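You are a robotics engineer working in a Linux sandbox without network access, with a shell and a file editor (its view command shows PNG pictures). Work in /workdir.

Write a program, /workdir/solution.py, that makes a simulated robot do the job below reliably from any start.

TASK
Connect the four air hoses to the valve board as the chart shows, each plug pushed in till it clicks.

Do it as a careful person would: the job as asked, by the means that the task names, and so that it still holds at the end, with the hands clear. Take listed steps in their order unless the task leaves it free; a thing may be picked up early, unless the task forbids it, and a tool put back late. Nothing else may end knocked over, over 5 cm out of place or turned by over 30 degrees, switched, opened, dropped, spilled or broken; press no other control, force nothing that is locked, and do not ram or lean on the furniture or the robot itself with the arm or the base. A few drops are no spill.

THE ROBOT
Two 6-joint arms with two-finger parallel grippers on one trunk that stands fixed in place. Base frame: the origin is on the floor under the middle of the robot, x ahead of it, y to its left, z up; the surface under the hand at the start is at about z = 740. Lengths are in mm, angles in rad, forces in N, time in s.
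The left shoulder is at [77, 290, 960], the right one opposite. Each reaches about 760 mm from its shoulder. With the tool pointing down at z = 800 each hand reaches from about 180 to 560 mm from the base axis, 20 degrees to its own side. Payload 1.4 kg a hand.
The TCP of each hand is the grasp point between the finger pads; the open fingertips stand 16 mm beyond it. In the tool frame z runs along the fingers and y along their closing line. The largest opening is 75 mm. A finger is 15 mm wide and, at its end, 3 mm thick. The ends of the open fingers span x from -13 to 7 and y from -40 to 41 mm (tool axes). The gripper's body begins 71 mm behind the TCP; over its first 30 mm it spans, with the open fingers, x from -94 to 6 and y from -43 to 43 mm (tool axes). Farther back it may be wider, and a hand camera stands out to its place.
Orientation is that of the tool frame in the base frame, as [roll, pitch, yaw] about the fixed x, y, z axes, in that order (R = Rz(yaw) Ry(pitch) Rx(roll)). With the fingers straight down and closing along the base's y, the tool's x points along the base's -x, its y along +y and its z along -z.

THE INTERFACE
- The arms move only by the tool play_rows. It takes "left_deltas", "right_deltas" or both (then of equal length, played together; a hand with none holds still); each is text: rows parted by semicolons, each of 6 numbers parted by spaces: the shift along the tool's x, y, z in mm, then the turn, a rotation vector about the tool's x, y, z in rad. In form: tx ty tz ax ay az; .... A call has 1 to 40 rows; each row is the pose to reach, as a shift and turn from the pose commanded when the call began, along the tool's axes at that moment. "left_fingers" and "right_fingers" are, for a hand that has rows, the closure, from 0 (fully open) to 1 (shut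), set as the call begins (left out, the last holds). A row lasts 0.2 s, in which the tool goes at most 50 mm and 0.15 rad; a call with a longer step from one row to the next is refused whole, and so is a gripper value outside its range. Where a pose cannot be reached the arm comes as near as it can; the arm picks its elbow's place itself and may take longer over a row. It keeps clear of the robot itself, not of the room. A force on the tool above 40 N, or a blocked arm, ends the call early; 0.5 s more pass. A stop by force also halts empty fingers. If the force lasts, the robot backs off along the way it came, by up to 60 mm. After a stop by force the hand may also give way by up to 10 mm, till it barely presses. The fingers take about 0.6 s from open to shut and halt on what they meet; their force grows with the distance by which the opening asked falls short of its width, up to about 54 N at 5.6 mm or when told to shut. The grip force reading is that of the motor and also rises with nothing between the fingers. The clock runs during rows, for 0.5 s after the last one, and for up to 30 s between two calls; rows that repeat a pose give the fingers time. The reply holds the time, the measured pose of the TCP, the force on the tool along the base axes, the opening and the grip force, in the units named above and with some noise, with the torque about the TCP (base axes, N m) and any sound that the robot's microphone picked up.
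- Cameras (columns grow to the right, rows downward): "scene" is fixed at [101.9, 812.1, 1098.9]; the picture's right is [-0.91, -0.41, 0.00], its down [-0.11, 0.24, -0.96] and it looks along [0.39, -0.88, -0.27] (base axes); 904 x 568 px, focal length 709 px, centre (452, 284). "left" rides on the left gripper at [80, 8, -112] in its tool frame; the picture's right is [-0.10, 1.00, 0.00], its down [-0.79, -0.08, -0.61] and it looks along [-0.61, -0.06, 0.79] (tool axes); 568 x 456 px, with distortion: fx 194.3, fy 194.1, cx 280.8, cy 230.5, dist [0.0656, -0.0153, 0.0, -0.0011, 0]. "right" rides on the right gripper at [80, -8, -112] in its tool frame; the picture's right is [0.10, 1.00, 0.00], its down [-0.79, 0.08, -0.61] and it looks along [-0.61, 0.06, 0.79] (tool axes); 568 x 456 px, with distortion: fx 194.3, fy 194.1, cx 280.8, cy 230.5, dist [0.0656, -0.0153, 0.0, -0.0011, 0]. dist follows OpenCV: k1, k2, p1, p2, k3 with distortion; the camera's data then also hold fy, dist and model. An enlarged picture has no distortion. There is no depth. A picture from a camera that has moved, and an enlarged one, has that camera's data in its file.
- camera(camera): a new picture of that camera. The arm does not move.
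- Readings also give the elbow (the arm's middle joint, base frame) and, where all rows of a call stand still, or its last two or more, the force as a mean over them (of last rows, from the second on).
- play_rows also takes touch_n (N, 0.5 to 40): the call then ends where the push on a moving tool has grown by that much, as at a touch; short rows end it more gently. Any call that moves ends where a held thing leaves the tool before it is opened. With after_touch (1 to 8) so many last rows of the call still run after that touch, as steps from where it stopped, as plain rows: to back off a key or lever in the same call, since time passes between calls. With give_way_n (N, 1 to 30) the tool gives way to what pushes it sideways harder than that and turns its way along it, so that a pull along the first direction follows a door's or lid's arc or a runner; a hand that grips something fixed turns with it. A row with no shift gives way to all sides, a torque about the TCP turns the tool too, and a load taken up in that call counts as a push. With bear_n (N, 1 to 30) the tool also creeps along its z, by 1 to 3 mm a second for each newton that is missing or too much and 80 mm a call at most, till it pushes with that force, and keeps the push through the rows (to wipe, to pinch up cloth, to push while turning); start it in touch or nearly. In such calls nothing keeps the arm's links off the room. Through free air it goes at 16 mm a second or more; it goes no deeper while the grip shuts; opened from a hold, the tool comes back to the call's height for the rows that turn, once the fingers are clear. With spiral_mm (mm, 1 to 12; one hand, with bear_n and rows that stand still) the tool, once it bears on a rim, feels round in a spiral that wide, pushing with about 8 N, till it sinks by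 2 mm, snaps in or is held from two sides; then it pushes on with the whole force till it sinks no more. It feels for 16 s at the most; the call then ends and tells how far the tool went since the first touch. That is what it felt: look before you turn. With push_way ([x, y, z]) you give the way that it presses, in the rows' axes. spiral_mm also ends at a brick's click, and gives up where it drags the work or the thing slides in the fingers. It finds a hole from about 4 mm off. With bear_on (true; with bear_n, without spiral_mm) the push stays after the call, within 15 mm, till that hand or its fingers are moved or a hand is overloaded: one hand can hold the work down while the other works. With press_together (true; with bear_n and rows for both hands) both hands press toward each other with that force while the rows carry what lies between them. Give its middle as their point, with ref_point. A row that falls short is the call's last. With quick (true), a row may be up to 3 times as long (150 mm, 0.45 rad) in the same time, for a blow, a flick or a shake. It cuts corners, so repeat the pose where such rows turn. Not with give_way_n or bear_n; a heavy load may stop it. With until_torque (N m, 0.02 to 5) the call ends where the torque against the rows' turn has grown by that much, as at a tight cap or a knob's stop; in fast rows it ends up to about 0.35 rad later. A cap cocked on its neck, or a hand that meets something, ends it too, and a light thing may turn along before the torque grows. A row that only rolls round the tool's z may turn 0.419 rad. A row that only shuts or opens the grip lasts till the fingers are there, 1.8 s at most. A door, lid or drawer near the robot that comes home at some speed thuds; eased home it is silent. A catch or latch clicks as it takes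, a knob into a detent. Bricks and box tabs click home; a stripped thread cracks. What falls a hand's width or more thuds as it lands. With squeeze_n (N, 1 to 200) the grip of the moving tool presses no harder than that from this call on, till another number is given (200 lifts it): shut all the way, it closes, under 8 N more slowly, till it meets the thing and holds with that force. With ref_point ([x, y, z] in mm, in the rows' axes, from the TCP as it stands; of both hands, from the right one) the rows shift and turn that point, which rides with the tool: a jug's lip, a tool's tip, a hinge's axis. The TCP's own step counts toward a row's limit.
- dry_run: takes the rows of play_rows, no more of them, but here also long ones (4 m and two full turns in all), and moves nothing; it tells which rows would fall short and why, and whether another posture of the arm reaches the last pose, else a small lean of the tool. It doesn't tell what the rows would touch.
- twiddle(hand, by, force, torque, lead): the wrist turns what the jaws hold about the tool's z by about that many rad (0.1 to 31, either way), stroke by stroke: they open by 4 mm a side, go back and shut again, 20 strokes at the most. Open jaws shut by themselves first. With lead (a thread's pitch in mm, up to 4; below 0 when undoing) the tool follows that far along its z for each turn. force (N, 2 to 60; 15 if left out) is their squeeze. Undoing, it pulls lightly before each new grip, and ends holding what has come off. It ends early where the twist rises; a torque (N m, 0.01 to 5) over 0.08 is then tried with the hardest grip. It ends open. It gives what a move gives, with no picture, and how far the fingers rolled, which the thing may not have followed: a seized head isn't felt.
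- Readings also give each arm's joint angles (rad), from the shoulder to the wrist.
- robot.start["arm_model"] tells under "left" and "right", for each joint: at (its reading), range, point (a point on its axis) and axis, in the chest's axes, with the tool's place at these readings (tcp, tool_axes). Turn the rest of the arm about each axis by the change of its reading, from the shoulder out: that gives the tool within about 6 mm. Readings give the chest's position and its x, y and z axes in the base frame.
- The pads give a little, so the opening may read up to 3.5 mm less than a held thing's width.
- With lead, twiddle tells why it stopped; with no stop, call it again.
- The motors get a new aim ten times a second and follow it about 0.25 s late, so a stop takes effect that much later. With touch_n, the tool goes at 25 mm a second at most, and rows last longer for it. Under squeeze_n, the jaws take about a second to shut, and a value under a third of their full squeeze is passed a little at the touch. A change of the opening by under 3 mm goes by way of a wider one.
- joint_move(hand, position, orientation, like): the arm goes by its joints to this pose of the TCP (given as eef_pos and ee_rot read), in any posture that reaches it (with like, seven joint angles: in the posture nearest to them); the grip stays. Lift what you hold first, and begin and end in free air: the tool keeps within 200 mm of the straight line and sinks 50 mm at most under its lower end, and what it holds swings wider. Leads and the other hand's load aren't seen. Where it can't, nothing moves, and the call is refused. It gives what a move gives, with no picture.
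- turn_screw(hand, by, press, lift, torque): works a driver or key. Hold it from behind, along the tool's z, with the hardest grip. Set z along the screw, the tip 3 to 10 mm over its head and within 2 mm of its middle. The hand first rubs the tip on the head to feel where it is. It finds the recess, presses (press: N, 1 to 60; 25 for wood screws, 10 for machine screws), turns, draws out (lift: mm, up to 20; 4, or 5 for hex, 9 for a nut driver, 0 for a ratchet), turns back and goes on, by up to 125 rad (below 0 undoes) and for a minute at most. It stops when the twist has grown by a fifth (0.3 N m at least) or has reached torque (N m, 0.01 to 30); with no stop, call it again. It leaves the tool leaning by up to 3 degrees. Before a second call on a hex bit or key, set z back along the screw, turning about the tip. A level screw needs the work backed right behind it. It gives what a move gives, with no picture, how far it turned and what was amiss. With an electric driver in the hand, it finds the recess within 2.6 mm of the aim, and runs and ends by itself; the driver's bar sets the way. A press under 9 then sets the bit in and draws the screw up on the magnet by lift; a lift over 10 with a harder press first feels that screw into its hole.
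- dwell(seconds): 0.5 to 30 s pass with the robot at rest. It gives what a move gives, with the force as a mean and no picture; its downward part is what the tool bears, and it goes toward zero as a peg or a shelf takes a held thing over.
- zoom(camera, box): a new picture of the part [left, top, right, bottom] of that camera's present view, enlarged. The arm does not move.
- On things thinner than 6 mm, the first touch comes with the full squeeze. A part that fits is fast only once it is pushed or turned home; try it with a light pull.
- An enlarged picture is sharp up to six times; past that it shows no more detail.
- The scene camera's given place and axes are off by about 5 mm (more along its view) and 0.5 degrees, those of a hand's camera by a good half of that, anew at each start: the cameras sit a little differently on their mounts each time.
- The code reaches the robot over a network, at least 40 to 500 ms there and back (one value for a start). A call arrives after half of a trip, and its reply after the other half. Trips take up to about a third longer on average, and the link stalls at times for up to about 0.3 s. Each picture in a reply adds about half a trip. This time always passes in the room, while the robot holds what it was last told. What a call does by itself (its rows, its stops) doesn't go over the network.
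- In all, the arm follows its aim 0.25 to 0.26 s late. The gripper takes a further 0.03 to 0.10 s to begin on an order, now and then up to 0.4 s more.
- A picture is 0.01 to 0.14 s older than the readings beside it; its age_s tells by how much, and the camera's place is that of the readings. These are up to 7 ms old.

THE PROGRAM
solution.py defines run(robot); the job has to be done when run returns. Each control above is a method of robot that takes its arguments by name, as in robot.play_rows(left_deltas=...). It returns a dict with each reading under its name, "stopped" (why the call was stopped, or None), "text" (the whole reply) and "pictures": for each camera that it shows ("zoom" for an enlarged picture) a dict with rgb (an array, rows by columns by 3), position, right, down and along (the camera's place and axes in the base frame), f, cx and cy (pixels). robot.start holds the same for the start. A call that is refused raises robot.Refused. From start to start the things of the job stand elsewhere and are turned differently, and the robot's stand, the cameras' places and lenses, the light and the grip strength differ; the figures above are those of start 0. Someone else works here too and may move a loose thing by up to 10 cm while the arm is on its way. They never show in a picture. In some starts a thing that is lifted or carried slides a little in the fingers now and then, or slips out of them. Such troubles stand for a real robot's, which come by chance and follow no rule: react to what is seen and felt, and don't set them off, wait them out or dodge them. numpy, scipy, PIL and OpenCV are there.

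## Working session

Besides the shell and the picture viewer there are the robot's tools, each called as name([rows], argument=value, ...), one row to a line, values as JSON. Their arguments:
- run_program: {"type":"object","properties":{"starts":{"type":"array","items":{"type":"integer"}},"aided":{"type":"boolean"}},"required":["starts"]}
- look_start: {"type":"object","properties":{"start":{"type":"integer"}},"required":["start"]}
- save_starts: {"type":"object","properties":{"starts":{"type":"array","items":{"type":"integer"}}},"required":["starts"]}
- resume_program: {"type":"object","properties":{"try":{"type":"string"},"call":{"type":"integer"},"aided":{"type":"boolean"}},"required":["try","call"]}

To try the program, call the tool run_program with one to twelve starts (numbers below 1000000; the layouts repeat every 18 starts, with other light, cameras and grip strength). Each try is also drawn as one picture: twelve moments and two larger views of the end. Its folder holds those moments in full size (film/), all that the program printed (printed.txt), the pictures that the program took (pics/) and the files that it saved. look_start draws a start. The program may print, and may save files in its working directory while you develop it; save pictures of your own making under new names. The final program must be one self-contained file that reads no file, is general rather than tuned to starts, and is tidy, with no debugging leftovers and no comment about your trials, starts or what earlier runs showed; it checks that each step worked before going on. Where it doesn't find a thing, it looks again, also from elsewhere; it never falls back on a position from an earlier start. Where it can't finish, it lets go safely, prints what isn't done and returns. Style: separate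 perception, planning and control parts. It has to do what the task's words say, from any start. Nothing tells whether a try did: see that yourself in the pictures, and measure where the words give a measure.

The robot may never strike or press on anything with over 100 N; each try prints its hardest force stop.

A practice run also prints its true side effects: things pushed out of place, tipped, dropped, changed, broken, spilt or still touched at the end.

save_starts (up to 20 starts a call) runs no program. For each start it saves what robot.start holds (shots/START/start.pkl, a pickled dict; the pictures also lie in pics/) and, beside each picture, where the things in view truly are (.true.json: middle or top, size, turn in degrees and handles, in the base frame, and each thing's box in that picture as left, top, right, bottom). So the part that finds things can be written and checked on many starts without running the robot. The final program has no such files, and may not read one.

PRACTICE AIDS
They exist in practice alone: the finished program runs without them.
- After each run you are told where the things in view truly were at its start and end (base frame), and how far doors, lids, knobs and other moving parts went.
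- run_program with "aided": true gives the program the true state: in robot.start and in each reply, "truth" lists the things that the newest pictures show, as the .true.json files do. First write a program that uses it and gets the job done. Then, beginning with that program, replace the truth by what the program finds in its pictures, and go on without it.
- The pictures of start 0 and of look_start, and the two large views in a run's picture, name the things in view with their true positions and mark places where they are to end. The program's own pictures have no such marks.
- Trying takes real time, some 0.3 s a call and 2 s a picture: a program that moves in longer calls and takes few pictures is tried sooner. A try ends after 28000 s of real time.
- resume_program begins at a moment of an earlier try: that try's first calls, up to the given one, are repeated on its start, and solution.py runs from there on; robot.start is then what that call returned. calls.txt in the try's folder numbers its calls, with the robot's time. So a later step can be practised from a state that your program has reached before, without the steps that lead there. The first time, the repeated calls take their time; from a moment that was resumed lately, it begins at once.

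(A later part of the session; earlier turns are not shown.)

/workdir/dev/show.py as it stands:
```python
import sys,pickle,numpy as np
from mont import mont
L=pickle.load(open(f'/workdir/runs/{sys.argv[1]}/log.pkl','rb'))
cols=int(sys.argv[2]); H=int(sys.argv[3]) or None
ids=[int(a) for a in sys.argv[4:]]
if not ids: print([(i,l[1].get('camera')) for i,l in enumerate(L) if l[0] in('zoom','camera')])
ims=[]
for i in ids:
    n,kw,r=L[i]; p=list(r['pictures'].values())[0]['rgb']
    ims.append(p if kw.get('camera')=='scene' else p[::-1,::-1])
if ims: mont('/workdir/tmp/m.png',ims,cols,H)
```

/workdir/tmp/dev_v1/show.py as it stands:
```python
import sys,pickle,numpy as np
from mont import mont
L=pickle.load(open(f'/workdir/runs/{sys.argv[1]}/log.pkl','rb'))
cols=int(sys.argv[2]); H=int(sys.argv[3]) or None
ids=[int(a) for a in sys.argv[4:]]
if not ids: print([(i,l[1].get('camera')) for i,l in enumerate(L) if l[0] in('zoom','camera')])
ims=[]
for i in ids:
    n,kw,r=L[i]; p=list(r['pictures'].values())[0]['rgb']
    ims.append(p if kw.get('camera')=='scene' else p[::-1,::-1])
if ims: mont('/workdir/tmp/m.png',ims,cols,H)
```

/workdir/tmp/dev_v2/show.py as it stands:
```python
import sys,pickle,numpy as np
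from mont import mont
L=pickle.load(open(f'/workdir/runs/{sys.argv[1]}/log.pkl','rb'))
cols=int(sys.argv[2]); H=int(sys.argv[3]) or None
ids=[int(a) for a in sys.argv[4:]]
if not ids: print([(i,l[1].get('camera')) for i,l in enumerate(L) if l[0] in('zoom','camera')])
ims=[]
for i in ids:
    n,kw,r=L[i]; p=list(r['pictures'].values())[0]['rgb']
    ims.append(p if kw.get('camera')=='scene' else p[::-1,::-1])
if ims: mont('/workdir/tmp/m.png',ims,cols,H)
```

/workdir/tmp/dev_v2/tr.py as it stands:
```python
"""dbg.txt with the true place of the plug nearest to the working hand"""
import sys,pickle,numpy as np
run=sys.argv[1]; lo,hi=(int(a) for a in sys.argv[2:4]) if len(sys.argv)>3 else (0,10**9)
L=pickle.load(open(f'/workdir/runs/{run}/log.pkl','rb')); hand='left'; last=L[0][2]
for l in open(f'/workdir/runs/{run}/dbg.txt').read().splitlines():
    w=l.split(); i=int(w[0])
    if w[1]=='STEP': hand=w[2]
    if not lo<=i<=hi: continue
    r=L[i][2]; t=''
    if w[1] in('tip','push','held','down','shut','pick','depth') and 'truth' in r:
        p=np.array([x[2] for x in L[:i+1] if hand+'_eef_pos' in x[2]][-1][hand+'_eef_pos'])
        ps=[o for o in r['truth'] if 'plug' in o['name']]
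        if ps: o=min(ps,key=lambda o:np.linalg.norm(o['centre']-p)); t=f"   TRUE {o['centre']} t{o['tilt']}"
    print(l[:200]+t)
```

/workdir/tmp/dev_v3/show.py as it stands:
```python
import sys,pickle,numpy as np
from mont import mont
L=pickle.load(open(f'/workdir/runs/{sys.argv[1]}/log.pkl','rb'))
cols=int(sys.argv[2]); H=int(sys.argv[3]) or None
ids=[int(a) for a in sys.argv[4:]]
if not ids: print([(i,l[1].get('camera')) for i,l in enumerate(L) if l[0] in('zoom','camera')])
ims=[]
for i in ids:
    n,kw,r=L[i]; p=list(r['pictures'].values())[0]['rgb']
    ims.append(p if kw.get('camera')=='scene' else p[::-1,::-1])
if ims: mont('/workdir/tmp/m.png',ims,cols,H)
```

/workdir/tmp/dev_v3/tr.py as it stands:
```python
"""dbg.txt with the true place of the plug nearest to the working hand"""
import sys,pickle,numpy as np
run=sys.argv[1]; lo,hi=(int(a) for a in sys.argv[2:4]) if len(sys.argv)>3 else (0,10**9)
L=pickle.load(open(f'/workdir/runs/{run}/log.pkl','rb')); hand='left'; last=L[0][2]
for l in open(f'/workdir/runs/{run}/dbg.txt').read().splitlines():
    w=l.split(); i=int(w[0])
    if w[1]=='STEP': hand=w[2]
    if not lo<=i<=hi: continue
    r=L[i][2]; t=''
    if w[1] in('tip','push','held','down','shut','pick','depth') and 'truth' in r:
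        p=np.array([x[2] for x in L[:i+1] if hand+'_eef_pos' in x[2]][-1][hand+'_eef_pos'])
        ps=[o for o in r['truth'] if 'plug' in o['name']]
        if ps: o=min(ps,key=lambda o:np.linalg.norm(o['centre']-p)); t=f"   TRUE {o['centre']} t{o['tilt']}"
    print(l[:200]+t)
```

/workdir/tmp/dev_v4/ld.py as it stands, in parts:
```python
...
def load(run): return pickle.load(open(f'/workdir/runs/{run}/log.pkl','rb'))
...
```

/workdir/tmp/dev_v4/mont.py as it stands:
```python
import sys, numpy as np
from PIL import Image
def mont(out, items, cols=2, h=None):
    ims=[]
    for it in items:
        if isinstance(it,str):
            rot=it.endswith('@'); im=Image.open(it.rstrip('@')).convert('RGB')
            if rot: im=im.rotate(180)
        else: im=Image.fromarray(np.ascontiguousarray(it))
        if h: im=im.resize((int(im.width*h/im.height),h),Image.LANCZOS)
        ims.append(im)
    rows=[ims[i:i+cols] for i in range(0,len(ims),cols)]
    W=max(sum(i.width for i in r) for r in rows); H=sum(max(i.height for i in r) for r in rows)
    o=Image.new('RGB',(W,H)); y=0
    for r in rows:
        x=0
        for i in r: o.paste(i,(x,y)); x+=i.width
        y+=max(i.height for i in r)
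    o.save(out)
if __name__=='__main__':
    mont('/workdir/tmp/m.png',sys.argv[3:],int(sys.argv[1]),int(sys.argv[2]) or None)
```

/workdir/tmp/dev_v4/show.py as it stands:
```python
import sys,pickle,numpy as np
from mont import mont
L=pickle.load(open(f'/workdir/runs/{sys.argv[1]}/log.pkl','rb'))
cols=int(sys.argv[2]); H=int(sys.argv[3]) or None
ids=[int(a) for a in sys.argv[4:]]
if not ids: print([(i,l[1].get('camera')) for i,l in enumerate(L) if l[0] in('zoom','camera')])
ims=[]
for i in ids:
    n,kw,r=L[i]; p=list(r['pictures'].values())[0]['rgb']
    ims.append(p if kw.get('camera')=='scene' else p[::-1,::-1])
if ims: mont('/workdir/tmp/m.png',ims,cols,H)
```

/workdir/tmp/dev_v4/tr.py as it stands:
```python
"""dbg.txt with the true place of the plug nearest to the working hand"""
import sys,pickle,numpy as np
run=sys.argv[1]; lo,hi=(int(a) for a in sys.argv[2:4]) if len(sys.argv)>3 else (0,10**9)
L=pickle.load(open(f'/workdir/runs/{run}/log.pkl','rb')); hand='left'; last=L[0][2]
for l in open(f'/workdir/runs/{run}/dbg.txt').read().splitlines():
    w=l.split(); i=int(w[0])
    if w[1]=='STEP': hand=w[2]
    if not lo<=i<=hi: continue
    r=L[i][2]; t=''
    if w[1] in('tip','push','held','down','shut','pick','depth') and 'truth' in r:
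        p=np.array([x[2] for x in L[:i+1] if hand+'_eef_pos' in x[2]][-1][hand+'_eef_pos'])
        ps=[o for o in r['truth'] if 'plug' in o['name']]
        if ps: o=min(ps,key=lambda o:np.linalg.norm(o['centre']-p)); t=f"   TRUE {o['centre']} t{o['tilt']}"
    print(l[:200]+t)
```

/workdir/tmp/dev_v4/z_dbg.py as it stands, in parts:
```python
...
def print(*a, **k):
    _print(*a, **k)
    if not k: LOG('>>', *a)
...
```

```bash
cd /workdir/dev; cat > seat.py <<'E'
"""changes of the seated plugs' depth, and sounds"""
import sys,pickle
for run in sys.argv[1:]:
    L=pickle.load(open(f'/workdir/runs/{run}/log.pkl','rb')); last={}; out=[]
    for i,l in enumerate(L):
        for o in l[2].get('truth',[]):
            x,y,z=o.get('centre',(0,0,0))
            if 'plug' in o['name'] and x>458 and 782<z<790:
                k=(o['name'][0],round(y/12))
                if k in last and x<last[k]-1.5: out.append(f'{i}:{k[0]}{y:.0f} {last[k]:.0f}->{x:.0f}'); last[k]=x
                last[k]=max(x,last.get(k,0))
        if 'heard' in l[2]['text']:
            h=[t for t in l[2]['text'].splitlines() if t.startswith('heard')][0]
            if 'snap' not in h: out.append(f'{i}:{h}')
    print(run,' | '.join(out[:20]))
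E
python3 seat.py 026_start78 026_start51 026_start45 026_start46 026_start48 026_start49 026_start53 026_start59; python3 tr.py 026_start51 312 375 | cut -c1-200;  python3 show.py 026_start51 3 0
```

```text
026_start78 320:g-143 466->464 | 819:b26 467->465 | 1618:b142 466->464
026_start51 351:g-72 466->464 | 370:g-66 464->461 | 371:heard: pop | 520:y-25 464->461 | 539:y-25 463->460
026_start45 
026_start46 
026_start48 
026_start49 
026_start53 
026_start59 
314 PLUGS r(-186,-81,-91;1.8) r(-194,256,91;0.6) y(-160,-82,-107;1.7) y(-152,255,94;1.0) b(-138,-88,-124;1.5) cpu 79 real 761
314 STEP left yellow [-148.  -38.    3.] Stretch port False place (array([-180.,  -17.,    3.]), np.float64(81.0)) grip [ 15.   0. 180.] gap 15 cost 10.8
317   approach [-149.2  -37.9    2.8] h 81 q 0.00 grip [ 15.   0. 180.] gap 15 cost 0.0 was 0.0
319   pick [-147.5  -38.2    2.8] [0. 0.] h 82 q 0.00   TRUE [313.0, -94.0, 747.0] t90
323   down [-2.5  1.2 -1. ] [ 0.6  0.1 -0.1] F [-0.8, 0.9, 8.4] gap 14.8 0.0   TRUE [313.0, -94.0, 747.0] t90
325   shut [-2.1  0.7 -0.2] [0.4 0.2 0. ] F [-0.6, 1.4, 4.6] gap 1.9 54.0   TRUE [313.0, -94.0, 747.0] t90
328 >> The yellow hose has been moved to make the job easier.
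338 PLUGS r(-206,-86,-95;1.6) r(-194,251,89;0.5) y(-191,-58,-100;1.6) y(-152,272,98;0.8) b(-138,-88,-123;1.7) cpu 82 real 822
338 STEP left blue [-138.  -88.    7.] Plug port 1A place None grip [ 38. -16.   8.] gap 29 cost 1.4
341   approach [-138.5  -91.3    9. ] h -122 q 0.58 grip [38.  0.  8.] gap 29 cost 1.5 was 1.4
343   pick [-138.7  -89.5    9.6] [-2.6  5.2] h -126 q 0.61   TRUE [332.0, -98.0, 747.0] t89
346   down [-4.1  3.5 -2.8] [0.  2.1 0.1] F [-3.1, 2.6, 7.5] gap 28.9 0.2   TRUE [331.0, -98.0, 747.0] t90
348   shut [-3.1  2.3 -1.8] [-0.3  1.9  0. ] F [-2.1, 1.4, 1.8] gap 15.5 54.4   TRUE [328.0, -98.0, 747.0] t90
356   held [ 1.3 -0.1  9.5] change [-2.5 -0.1 -0.4] [2.1 1.  0. ] q 0.51   TRUE [441.0, 17.0, 799.0] t91
356   mouth None
360     tip steady [-10.5 -49.   14.9] F [-1.4, -12.8, 0.0]   TRUE [446.0, 19.0, 801.0] t92
361     tip touch [ -1.1 -48.9  13.8] F [-8.2, -12.0, 0.3]   TRUE [453.0, 19.0, 799.0] t91
361   room 7.022605034964126 [-1.1  0.   0. ]
362     tip rub 1.7 -1.6 [  0.1 -47.7   5.4] F [-6.7, -12.8, 4.4]   TRUE [454.0, 20.0, 791.0] t92
363     tip shove 13.0 [ -1.  -54.5   3.2] F [-6.7, -3.2, 2.2]   TRUE [453.0, 16.0, 788.0] t88
364     tip rub 1.7 -7.0 [ -0.1 -46.9  16.9] F [-3.4, -15.3, -4.1]   TRUE [453.0, 21.0, 800.0] t92
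365     tip shove 13.0 [ -0.3 -54.1  13. ] F [-9.2, -3.6, 1.4]   TRUE [453.0, 16.0, 798.0] t88
366     tip rub 3.5 -7.0 [ -0.6 -46.1   5.4] F [-6.3, -13.2, 2.5]   TRUE [454.0, 22.0, 791.0] t93
367     tip shove 13.0 [ -0.6 -52.3   3. ] F [-7.0, -3.2, 2.3]   TRUE [453.0, 18.0, 788.0] t88
368     tip rub 3.5 -7.0 [ -0.2 -44.8  15.7] F [-4.7, -14.9, -4.6]   TRUE [453.0, 23.0, 799.0] t92
369     tip shove 13.0 [ -1.1 -52.2  12.8] F [-5.9, -5.4, 2.1]   TRUE [453.0, 18.0, 798.0] t88
370     tip rub -0.1 -7.0 [ -0.6 -35.3   1.4] F [-5.1, -12.1, 2.6]   TRUE [453.0, 34.0, 786.0] t92
371   TEXT heard: pop
371     tip shove 13.0 [ -1.  -23.6  -4.7] F [-6.0, -1.8, 1.9]   TRUE [454.0, 47.0, 780.0] t88
372     tip rub -0.1 -7.0 [ 6.  43.6  2.7] F [2.3, -3.3, -2.7]   TRUE [461.0, 116.0, 785.0] t90
373     tip shove 13.0 [15.8 49.4  4.3] F [1.0, -8.4, 1.3]   TRUE [472.0, 120.0, 787.0] t93
374     tip shove 24.0 [16.4 49.7  4.1] F [-1.1, -9.3, 0.2]   TRUE [472.0, 120.0, 787.0] t92
375     tip shove 28.0 [16.5 49.7  3.7] F [-2.7, -8.6, 1.6]   TRUE [472.0, 120.0, 787.0] t92
[(6, 'left'), (8, 'left'), (10, 'left'), (12, 'left'), (14, 'left'), (16, 'left'), (18, 'left'), (20, 'left'), (22, 'left'), (24, 'left'), (27, 'right'), (29, 'right'), (31, 'right'), (33, 'right'), (35, 'right'), (37, 'right'), (39, 'right'), (41, 'right'), (43, 'right'), (47, 'left'), (48, 'left'), (49, 'right'), (50, 'right'), (53, 'left'), (55, 'left'), (70, 'left'), (71, 'left'), (72, 'right'), (73, 'right'), (76, 'left'), (78, 'left'), (93, 'left'), (94, 'left'), (95, 'right'), (96, 'right'), (99, 'left'), (101, 'left'), (116, 'left'), (117, 'left'), (118, 'right'), (119, 'right'), (122, 'left'), (124, 'left'), (139, 'left'), (140, 'left'), (141, 'right'), (142, 'right'), (145, 'left'), (147, 'left'), (160, 'left'),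 (175, 'left'), (176, 'left'), (177, 'right'), (178, 'right'), (181, 'right'), (183, 'right'), (196, 'left'), (197, 'left'), (198, 'right'), (199, 'right'), (202, 'right'), (204, 'right'), (217, 'right'), (232, 'left'), (233, 'left'), (234, 'right'), (235, 'right'), (238, 'left'), (240, 'left'), (254, 'left'), (255, 'left'), (256, 'right'), (257, 'right'), (260, 'left'), (262, 'left'), (276, 'left'), (277, 'left'), (278, 'right'), (279, 'right'), (282, 'left'), (284, 'left'), (297, 'left'), (311, 'left'), (312, 'left'), (313, 'right'), (314, 'right'), (317, 'left'), (319, 'left'), (335, 'left'), (336, 'left'), (337, 'right'), (338, 'right'), (341, 'left'), (343, 'left'), (356, 'left'), (383, 'left'), (399, 'left'), (400, 'left'), (401, 'right'), (402, 'right'), (405, 'left'), (407, 'left'), (421, 'left'), (444, 'left'), (445, 'left'), (446, 'right'), (447, 'right'), (450, 'left'), (452, 'left'), (466, 'left'), (467, 'left'), (468, 'right'), (469, 'right'), (472, 'left'), (474, 'left'), (487, 'left'), (509, 'left'), (530, 'left'), (549, 'left'), (550, 'left'), (551, 'right'), (552, 'right'), (555, 'right'), (557, 'right'), (570, 'right'), (583, 'left'), (584, 'left'), (585, 'right'), (586, 'right'), (589, 'left'), (591, 'left'), (607, 'left'), (608, 'left'), (609, 'right'), (610, 'right'), (613, 'left'), (615, 'left'), (628, 'left'), (643, 'left'), (644, 'left'), (645, 'right'), (646, 'right'), (649, 'left'), (651, 'left'), (664, 'left'), (678, 'left'), (679, 'left'), (680, 'right'), (681, 'right'), (684, 'scene')]
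```

```bash
cd /workdir/dev; python3 show.py 026_start51 3 420 275 277 313 337 341 356 2>&1 | tail -1; python3 show.py 026_start51 3 420 277 279 313 337 341 356
```

```text
IndexError: list index out of range
```

View /workdir/tmp/m.png

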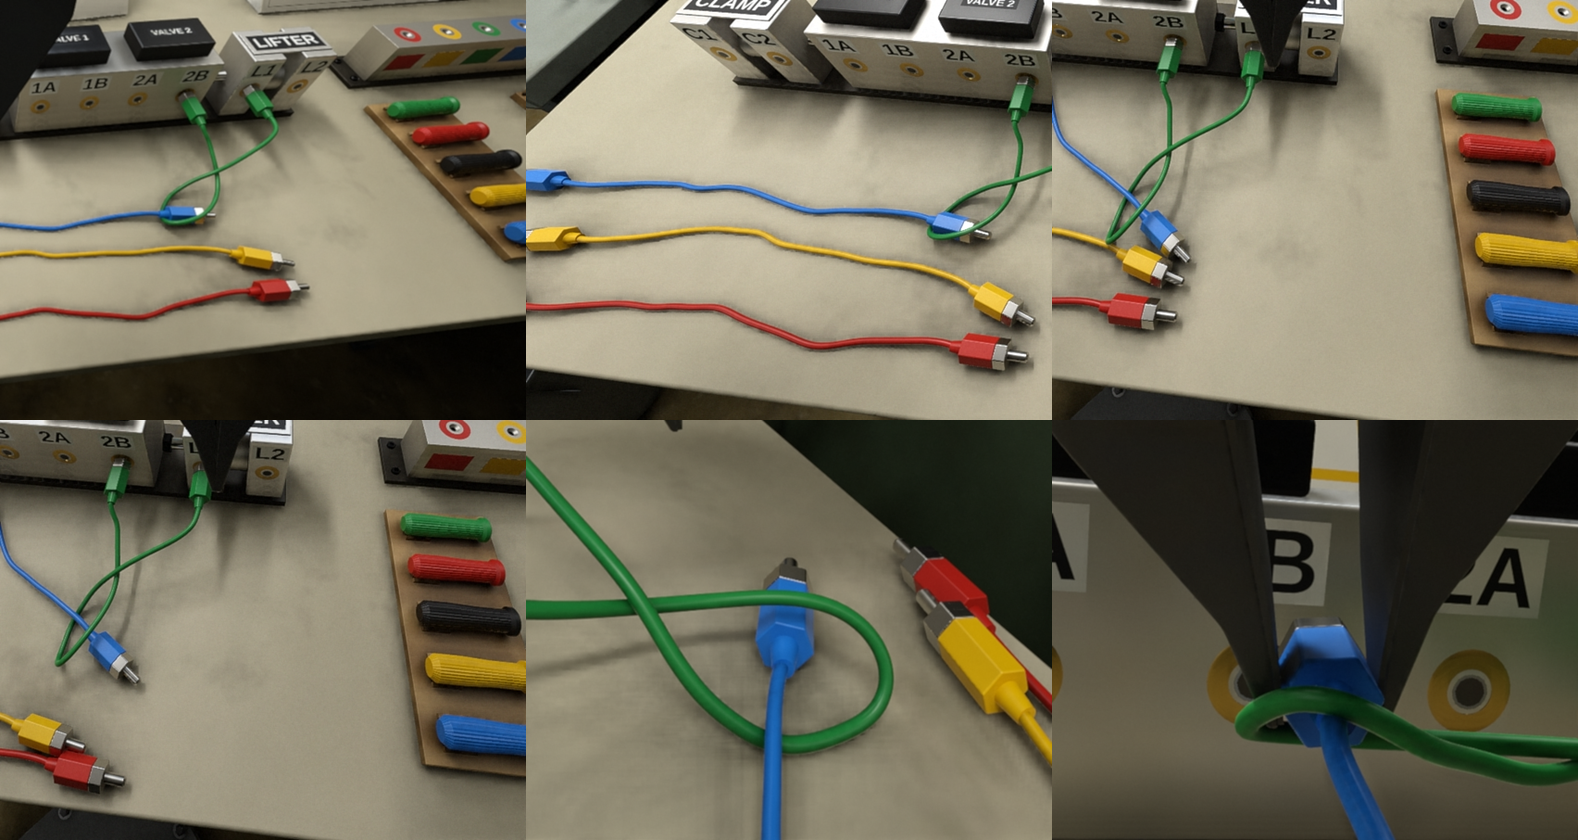

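```bash
cd /workdir/dev; python3 show.py 026_start51 3 380 141 142 176 177 197 198 233 234 278; grep -E "^(142|178|199) (PLUGS|STEP)" ../runs/026_start51/dbg.txt | cut -c1-220
```

```text
142 PLUGS r(-174,158,90;1.3) r(-171,-182,-88;1.2) y(-116,-81,-88;2.2) y(-148,256,94;0.9) g(-85,304,82;1.7) g(-82,-31,-79;1.7) b(-100,-28,-94;1.7) b(-125,309,93;0.5) cpu 32 real 282
142 STEP left green [-85. 304.   7.] Plug port 2B place None grip [38.  0.  0.] gap 26 cost 7.9
178 PLUGS r(-174,158,89;1.3) r(-171,-182,-90;1.3) y(-117,-79,-70;1.8) y(-150,252,82;1.0) g(-44,-54,-33;1.5) b(-102,-30,-90;1.6) b(-125,309,94;0.5) cpu 41 real 383
178 STEP right green [-44. -54.   7.] Plug port L1 place None grip [38.  0.  0.] gap 26 cost 1.3
199 PLUGS r(-174,158,89;1.3) r(-171,-182,-90;1.2) y(-118,-79,-68;1.4) y(-149,251,82;1.0) g(-35,-35,-26;4.4) b(-102,-31,-88;1.7) b(-124,308,93;0.5) cpu 48 real 444
199 STEP right green [-35. -35.   7.] Plug port L1 place None grip [43.  0.  0.] gap 26 cost 2.1
```

View /workdir/tmp/m.png

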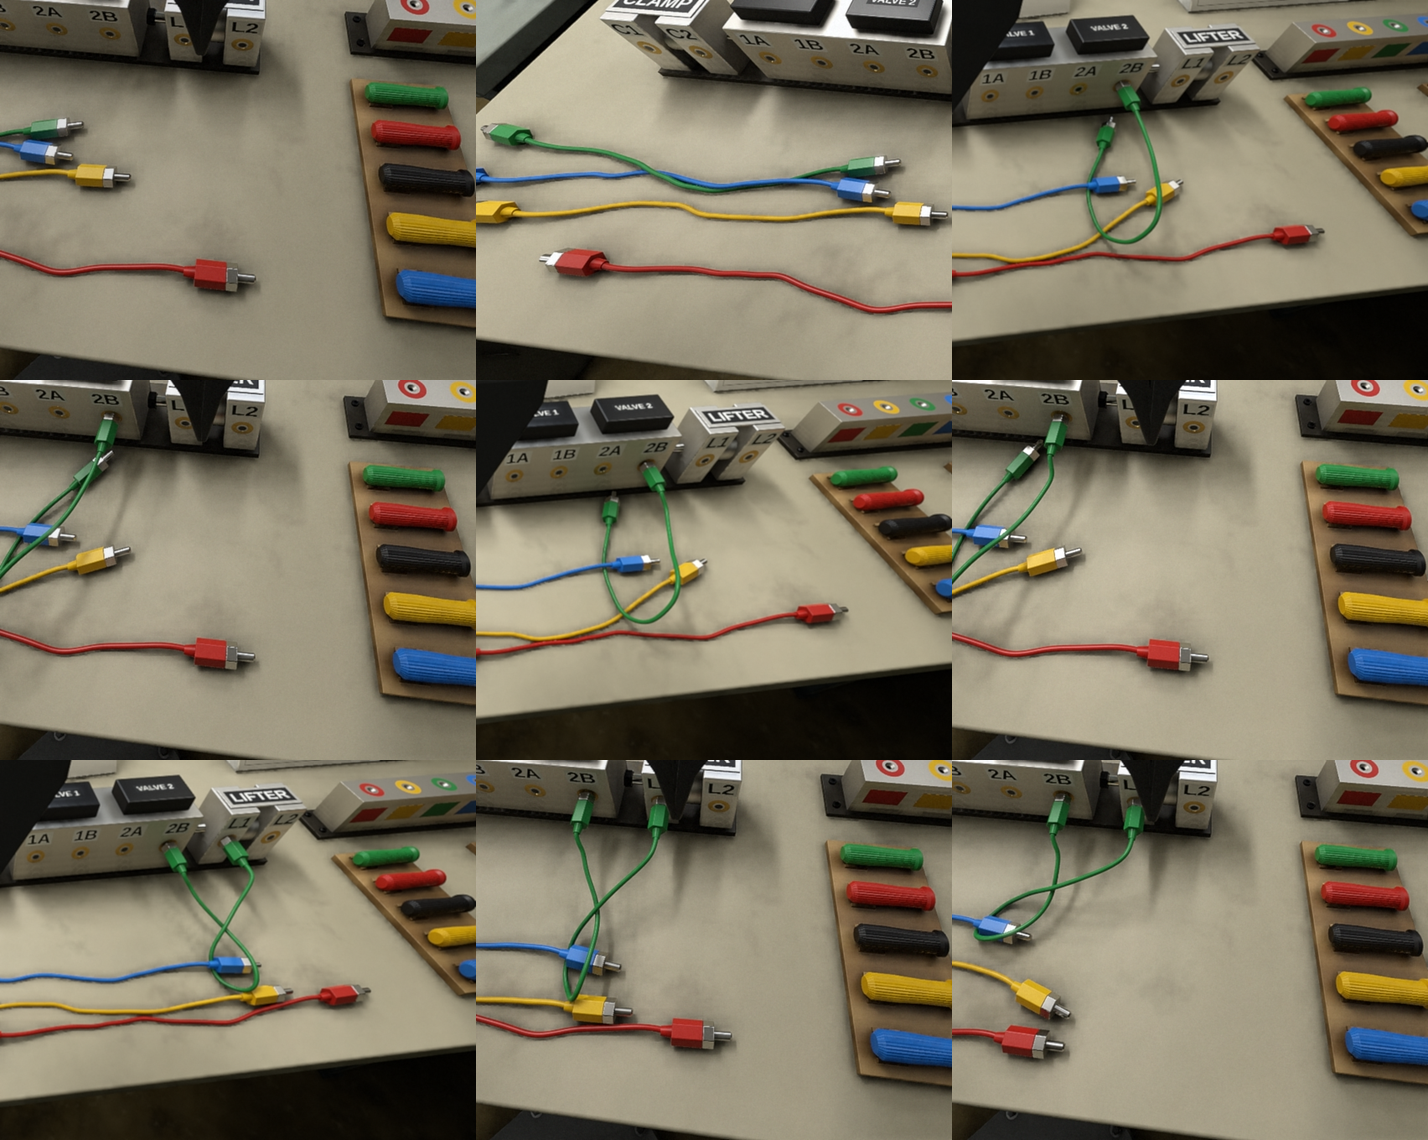

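```bash
cd /workdir/dev; cp -r /workdir/dev /workdir/tmp/dev_v5; cat a_head.py | sed -n 1,120p; grep -n "def table_grid" -A12 *.py | head -30; cat v9.py p6.py v17.py
```

```text
"""Connect the four air hoses to the valve board as its chart shows.

Everything is worked out in the board's frame: the origin lies on the table under the middle of the row of
ports, x points into the board, y to the left and z up.  Lengths are in mm, angles in rad, forces in N.
"""
import contextlib
import functools
import itertools
from dataclasses import dataclass, field, replace

import cv2
import numpy as np
from scipy import ndimage
from scipy.optimize import least_squares
from scipy.spatial.transform import Rotation

# ======================================================================================================
# The parts and the hand
# ======================================================================================================
HANDS = ("left", "right")
COLOURS = ("red", "yellow", "green", "blue")
BIT = {colour: 1 << index for index, colour in enumerate(COLOURS)}
TABLE_Z, TABLE_FRONT, TABLE_LEFT = 740.0, -227.0, 365.0

PORT_NAMES = ("C1", "C2", "1A", "1B", "2A", "2B", "L1", "L2")
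PORT_Y = np.array([196.0, 144.0, 75.0, 25.0, -25.0, -75.0, -144.0, -196.0])
PORT_Z = 45.0
RING_RADII = (5.0, 9.9)
PLATE_FRONT, PLATE_TOP, PLATE_HALF = -4.0, 8.0, 216.0
BLOCK_TOP = 84.0
BLOCK_SPANS = ((-212.0, -180.0), (-160.0, -128.0), (-98.0, 98.0), (128.0, 160.0), (180.0, 212.0))

# The lettering over the ports: pen strokes of each sign, and for each port the two signs' left ends,
# their base line over the port and their size.
STROKES = {
    "1": ([(1.1, 10), (5, 12.2), (5, 1)], [(1, 1), (8.3, 1)]),
    "2": ([(1.4, 9.9), (2.5, 11.5), (4.9, 12.1), (7.1, 11.5), (8.1, 9.6), (7, 7.4), (2.5, 3.4), (1.2, 1), (8.4, 1)],),
    "A": ([(1.4, 1), (6.4, 12), (11.5, 1)], [(3.2, 4.1), (9.6, 4.1)]),
    "B": ([(8, 6.8), (10.6, 5.2), (10.7, 2.5), (8.2, 1), (1.3, 1), (1.3, 12), (7.8, 12), (10, 11), (10.1, 9), (8, 6.9),
           (1.3, 6.8)],),
    "C": ([(11.2, 9.9), (9.4, 11.6), (6.6, 12.1), (3.6, 11.3), (1.8, 9), (1.3, 6.5), (1.8, 4), (3.6, 1.7), (6.6, 0.9),
           (9.4, 1.4), (11.3, 3.4)],),
    "L": ([(1.4, 12), (1.4, 1), (9.2, 1)],),
}
LETTERING = ((-11.9, 2.4, 20.6, 1.0), (-11.9, 2.2, 20.6, 1.0), (-11.7, -1.2, 20.7, 1.0), (-11.6, -0.6, 20.6, 1.0),
             (-11.9, -1.2, 20.6, 1.0), (-12.0, -0.5, 20.5, 1.0), (-10.9, 1.6, 20.1, 1.07), (-10.7, 1.0, 20.1, 1.07))
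LABEL_RISE, LABEL_FRONT = 27.0, -0.25

# A plug along its own x, from the middle of its coloured body.
BODY_HALF, NUT_END, PIN_END, COLLAR_END = 10.85, 18.3, 31.3, -19.5
HEX_FLAT, HEX_CORNER = 7.25, 8.37
PIN_TIP, SEATED_DEPTH = np.array([PIN_END, 0, 0]), 12.5

# A hose: from plug to plug when straight; from a port to the other plug when drawn out, and when it begins to
# push that plug away; how far a narrow loop stands out from the board.
HOSE_RADIUS = 2.75
HOSE_LENGTH, HOSE_SPAN, HOSE_SLACK, LOOP_REACH = 340.0, 290.0, 240.0, 165.0

# The hand in the tool's frame.  A finger is a wedge: how far it reaches along -x, its thickness and its z, at both ends.
FINGER_ROOT, FINGER_END = (-94.0, 29.0, -71.0), (-4.0, 2.5, 16.0)
FINGER_TIP = np.array([7.0, 0.0, 16.0])
CAMERA_MIDDLE, CAMERA_HALF = np.array([86.0, 0.0, -120.0]), np.array([15.0, 22.0, 15.0])
FULL_GAP = 75.0
STAND_FRONT, STAND_TOP = 203.0, 872.0  # base frame: the camera's middle keeps before or above the robot's own stand


# ======================================================================================================
# Geometry
# ======================================================================================================
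def turn(vector):
    return cv2.Rodrigues(np.asarray(vector, float))[0]


def turn_of(matrix):
    return Rotation.from_matrix(matrix).as_rotvec()


def apply(matrix, vector):
    return (matrix @ vector[..., None])[..., 0]


def unit(vector):
    return vector / np.linalg.norm(vector)


def wrap(angle):
    return (angle + np.pi) % (2 * np.pi) - np.pi


@dataclass
class Pose:
    """A rigid frame, or a row of them: its origin p and its axes, the columns of R."""
    p: np.ndarray
    R: np.ndarray

    def __matmul__(self, other):
        return Pose(self.p + apply(self.R, other.p), self.R @ other.R)

    def __call__(self, points):
        return np.asarray(points, float) @ np.swapaxes(self.R, -1, -2) + self.p

    def __getitem__(self, index):
        return Pose(self.p[index], self.R[index])

    def inverse(self):
        back = np.swapaxes(self.R, -1, -2)
        return Pose(-apply(back, self.p), back)

    def moved(self, shift):
        return Pose(self.p + shift, self.R)

    def changed(self, step):
        """Shifted by step[:3] and turned about its origin by step[3:], both along the outer axes."""
        return Pose(self.p + step[:3], turn(step[3:]) @ self.R)

    def step_to(self, other):
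        return np.concatenate([other.p - self.p, turn_of(other.R @ np.swapaxes(self.R, -1, -2))], -1)

    @property
    def heading(self):
d_plug.py:148:def table_grid(low, high, step, z):
d_plug.py-149-    x, y = np.meshgrid(np.arange(low[0], high[0], step), np.arange(low[1], high[1], step), indexing="ij")
d_plug.py-150-    return np.stack([x, y, np.full_like(x, z)], -1)
d_plug.py-151-
d_plug.py-152-
d_plug.py-153-TABLE_CORNERS = ((-255.0, -298.0), (40.0, 440.0))
d_plug.py-154-
d_plug.py-155-
d_plug.py-156-def behind_face(points):
d_plug.py-157-    return (points[..., 0] > PLATE_FRONT) & (points[..., 1] < PLATE_HALF + 25)
d_plug.py-158-
d_plug.py-159-
d_plug.py-160-def lying_plugs(sight, colour):
"""collects close looks and survey pictures with calibration and truth"""
exec(open('/workdir/dev/ld.py').read())
C=[];V=[]
for run in sys.argv[1:]:
    L=load(run); notes=pickle.load(open(f'/workdir/runs/{run}/notes.pkl','rb')); st=L[0][2]
    y0={11:-50,16:-50,12:50,17:50}.get(int(run.split('start')[1])%18,0)
    plans=[n for n in notes if n[1]=='plan']; cal={}
    for h in HANDS: cal[h]=Calibration(Chain(st,h),read_pose(st,h).inverse()@camera_pose(st['pictures'][h])); cal[h].values=plans[0][4][h]
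    def view(c):
        h=L[c][1]['camera']; last=[x[2] for x in L[:c+1] if h+'_eef_pos' in x[2]][-1]; p=L[c][2]['pictures']['zoom']
        q=cal[h].chain.solve(camera_pose(p)@cal[h].mount.inverse(),np.array(last[h+'_joint angles'])[JOINTS])[0]; K=cal[h].camera(q)
        tr=[(o['name'].split()[0],np.array(o['centre'])-[475,y0,740],o['tilt']) for o in L[c][2].get('truth',[]) if 'plug' in o['name']]
        return dict(run=run,c=c,hand=h,rgb=p['rgb'],f=p['f'],cen=(p['cx'],p['cy']),cam=(K.p,K.R),tint=plans[0][5][h],truth=tr)
    steps={int(l.split()[0]):l for l in open(f'/workdir/runs/{run}/dbg.txt') if ' STEP ' in l}
    for n in plans[:24]:
        c=n[0]; ids=[]; i=c
        while len(ids)<4: 
            if L[i][0]=='zoom': ids.append(i)
            i-=1
        V.append(dict(run=run,c=c,views=[view(i) for i in ids[::-1]],plugs=n[2],seated=n[3],step=steps.get(c)))
        if c not in steps: continue
        l=steps[c]; col=l.split()[3]; xy=np.array([float(v) for v in l.split('[')[1].split(']')[0].split()])
        p=min((p for p in n[2] if p[0]==col),key=lambda p:np.linalg.norm(p[1]-xy))
        for i in range(c+1,c+8):
            if i<len(L) and L[i][0]=='zoom' and 600<L[i][2]['pictures']['zoom']['f']<850: C.append(dict(view(i),colour=col,guess=p[1:]))
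pickle.dump(C,open('/workdir/tmp/close.pkl','wb')); pickle.dump(V,open('/workdir/tmp/survey.pkl','wb')); print(len(C),len(V))
exec(open('/workdir/dev/ld.py').read())
exec('CH='+open('/workdir/dev/v11.py').read().split("CH=")[1].split("if __name__")[0])
V=pickle.load(open('/workdir/tmp/survey.pkl','rb'))
cache={}
def planner_for(run):
    if run not in cache:
        cache.clear()
        L=load(run); notes=pickle.load(open(f'/workdir/runs/{run}/notes.pkl','rb')); plan=[n for n in notes if n[1]=='plan'][0]
        class R: start=L[0][2]
        link=Link(R); arms=[Arm(link,h) for h in HANDS]
        for a in arms: a.model.values=plan[4][a.hand]
        cache[run]=Planner(arms,CH)
    return cache[run]
def txt(s):
    d=np.degrees
    return s and f"{s.arm.hand} {s.part.colour} {type(s.part).__name__} {s.part.pose.p[:2].round()} -> {PORT_NAMES[s.port] if s.port is not None else (s.place.p[:2].round(), int(d(s.place.heading)))} grip {d([s.grip.lean,s.grip.roll,s.grip.skew]).round()} gap {s.grip.gap:.0f} cost {s.cost:.1f}"
if __name__=='__main__':
  ids=[int(a) for a in sys.argv[1:]] or range(len(V))
  for k in ids:
    v=V[k]; P=planner_for(v['run']); P.seated=set(v['seated']); t=table_of(v); t0=time.time(); s=P.next_step(t)
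    o=(v['step'] or '').split(); old=' '.join(o[2:]).replace('array','').replace('np.float64','').replace('port False place','').replace('place None','')
    print(k,v['run'][4:],'%.1fs'%(time.time()-t0),txt(s),'   || ',old[:90].strip(),flush=True)
"""top views with the step that was taken"""
exec(open('/workdir/dev/v12.py').read().split("if __name__=='__main__':\n    if len")[0])
import re
ims=[]
for k in map(int,sys.argv[1:]):
    v=V[k]; t=Table([mk(s) for s in v['views']]); t.plugs=[Plug(c,Pose(p,R)) for c,p,R in v['plugs']]; im,px=topview(t,1.0); l=v['step']
    if l:
        a=np.array([float(x) for x in l.split('[')[1].split(']')[0].split()]); cv2.circle(im,px(a),8,(255,0,255),1)
        if 'place None' not in l:
            b=np.array([float(x) for x in l.split('array([')[1].split(']')[0].split(',')]); cv2.arrowedLine(im,px(a),px(b),(0,0,0),1,tipLength=0.05)
    cv2.putText(im,f"{k} c{v['c']}",(5,20),0,0.6,(255,255,255),2); ims.append(im)
mont('/workdir/tmp/m.png',ims,2,None)
```

```bash
cd /workdir/dev; cat ld.py ed.py; cat v12.py; sed -n '/^class Sight/,/^def /p' d_plug.py b_view.py | head -40; grep -n "def table_of" -A14 v11.py
```

```text
import pickle,sys,time,os
sys.path.insert(0,"/workdir/dev")
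for f in ('a_head','b_view','c_board','d_plug','d2_sense','e_arm','g_plan','h_arm','i_ins','i_job','dbg'): exec(open('/workdir/dev/'+f+'.py').read())
from mont import mont
np.set_printoptions(precision=2,suppress=True,linewidth=200)
def load(run): return pickle.load(open(f'/workdir/runs/{run}/log.pkl','rb'))
def toolview(L,i):
    """view with the camera in the nominal tool frame"""
    h=L[i][1]['camera']; st=L[0][2]; p=L[i][2]['pictures']['zoom']
    return View(p['rgb'],read_pose(st,h).inverse()@camera_pose(st['pictures'][h]),p['f'],np.array([p['cx'],p['cy']]))
def replay_views(L,hand,upto=10**9,learn=True):
    """all zooms of a hand with q; learns the calibration from wide ones"""
    st=L[0][2]; ch=Chain(st,hand); cal=Calibration(ch,read_pose(st,hand).inverse()@camera_pose(st['pictures'][hand])); last=st; out={}
    for i,(n,kw,r) in enumerate(L[:upto]):
        if hand+'_eef_pos' in r: last=r
        if n=='zoom' and kw['camera']==hand:
            p=r['pictures']['zoom']; q=ch.solve(camera_pose(p)@cal.mount.inverse(),np.array(last[hand+'_joint angles'])[JOINTS])[0]
            v=View(p['rgb'],cal.camera(q),p['f'],np.array([p['cx'],p['cy']])); fix=None
            if learn and p['f']<560:
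                fix=(track_board(v) if len(cal.sightings)>3 else None) or find_board(v)
                if fix: cal.learn(q,fix)
            out[i]=(v,q,fix)
    return cal,{i:(v.seen_from(cal.camera(q)),q,f) for i,(v,q,f) in out.items()}
def joint_log(L):
    """(call, hand, q before, aim before, aim, q after, rows, stopped)"""
    st=L[0][2]; ch={h:Chain(st,h) for h in HANDS}; aim={h:None for h in HANDS}; last=st; out=[]
    for i,(n,kw,r) in enumerate(L):
        if n=='joint_move': aim[kw['hand']]=Pose(np.array(kw['position']),Rotation.from_euler('xyz',kw['orientation']).as_matrix())
        if n=='play_rows':
            h=[x for x in kw if 'deltas' in x][0].split('_')[0]
            rows=np.array([[float(v) for v in row.split()] for row in kw[h+'_deltas'].split(';')])
            a0=aim[h]; aim[h]=aim[h]@Pose(rows[-1,:3],turn(rows[-1,3:]))
            q0=ch[h].solve(read_pose(last,h),np.array(last[h+'_joint angles'])[JOINTS])[0]; q1=ch[h].solve(read_pose(r,h),np.array(r[h+'_joint angles'])[JOINTS])[0]
            out.append((i,h,q0,ch[h].solve(a0,q0)[0],ch[h].solve(aim[h],q1)[0],q1,len(rows),r['stopped']))
            if r['stopped']: aim[h]=read_pose(r,h)
        if 'left_eef_pos' in r: last=r
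    return ch,out
def sub(f,a,b,n=1):
    s=open(f).read(); assert s.count(a)>=1,(f,a); assert n!=1 or s.count(a)==1,(f,a,s.count(a)); open(f,'w').write(s.replace(a,b))
def between(f,a,b,new):
    s=open(f).read(); i=s.index(a); j=s.index(b,i); open(f,'w').write(s[:i]+new+s[j:])
src=open('/workdir/dev/v11.py').read().split("if __name__")[0]; exec(src)
V=pickle.load(open('/workdir/tmp/survey.pkl','rb'))
if __name__=='__main__':
    if len(sys.argv)<2: print([(k,v['run'],v['c'],v['seated']) for k,v in enumerate(V)])
    ims=[]
    for k in map(int,sys.argv[1:]):
        t0=time.time(); t=table_of(V[k]); print(k,time.time()-t0,len(t.stretches)); ims.append(topview(t)[0])
    if ims: mont('/workdir/tmp/m.png',ims,2,None)
class Sight:
    """A picture, its colours, and its pixels per mm at the point that was looked at."""
    view: View
    colours: Colours
    scale: float

    def hose_bits(self):
        """For each pixel, one bit for each hose colour that shows within a millimetre or two."""
        room = np.ones((2 * int(1.0 * self.scale + 1.4) + 1,) * 2, np.uint8)
        return sum(cv2.dilate(self.colours.mask[colour].astype(np.uint8), room) * BIT[colour] for colour in COLOURS)


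@dataclass
class Plug:
    """A plug; its x runs from the middle of its coloured body towards its pin."""
    colour: str
    pose: Pose
    quality: float = 1.0
    radius, height, extent = HEX_CORNER, HEX_FLAT, (-8.0, 16.0)


@dataclass
class Stretch:
    """A short, straight piece of a hose that lies on the table; its x runs along it."""
    colour: str
    pose: Pose
    radius, height, extent = HOSE_RADIUS, HOSE_RADIUS, (-28.0, 28.0)


def distance(part, other):
21:def table_of(v):
22-    t=Table([mk(s) for s in v['views']])
23-    t.plugs=[p for c in COLOURS for p in find_plugs(t.sights,c,v['seated'],sum(CH[i]==c and i not in v['seated'] for i in range(8)))]
24-    t.stretches=find_stretches(t.sights,COLOURS,*TABLE_CORNERS); return t
25-if __name__=='__main__':
26-  V=pickle.load(open('/workdir/tmp/survey.pkl','rb')); E=[]; T=[]
27-  for k,v in enumerate(V):
28-    t0=time.time(); sights=[mk(s) for s in v['views']]; truth={(t[0],*t[1]) for s in v['views'] for t in s['truth']}; msg=''
29-    for c in COLOURS:
30-        tr=[np.array(t[1:]) for t in truth if t[0]==c and 0<t[3]<25]; ps=find_plugs(sights,c,v['seated'],9)
31-        for p in ps:
32-            d=[p.pose([10.2,0,0])-t for t in tr]
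33-            if d and min(map(np.linalg.norm,d))<9: E.append([*min(d,key=np.linalg.norm),p.quality])
34-            else: msg+=f' FALSE {c}{p.pose.p.round()}h{np.degrees(p.pose.heading):.0f}q{p.quality:.2f}'
35-        for t in tr:
```

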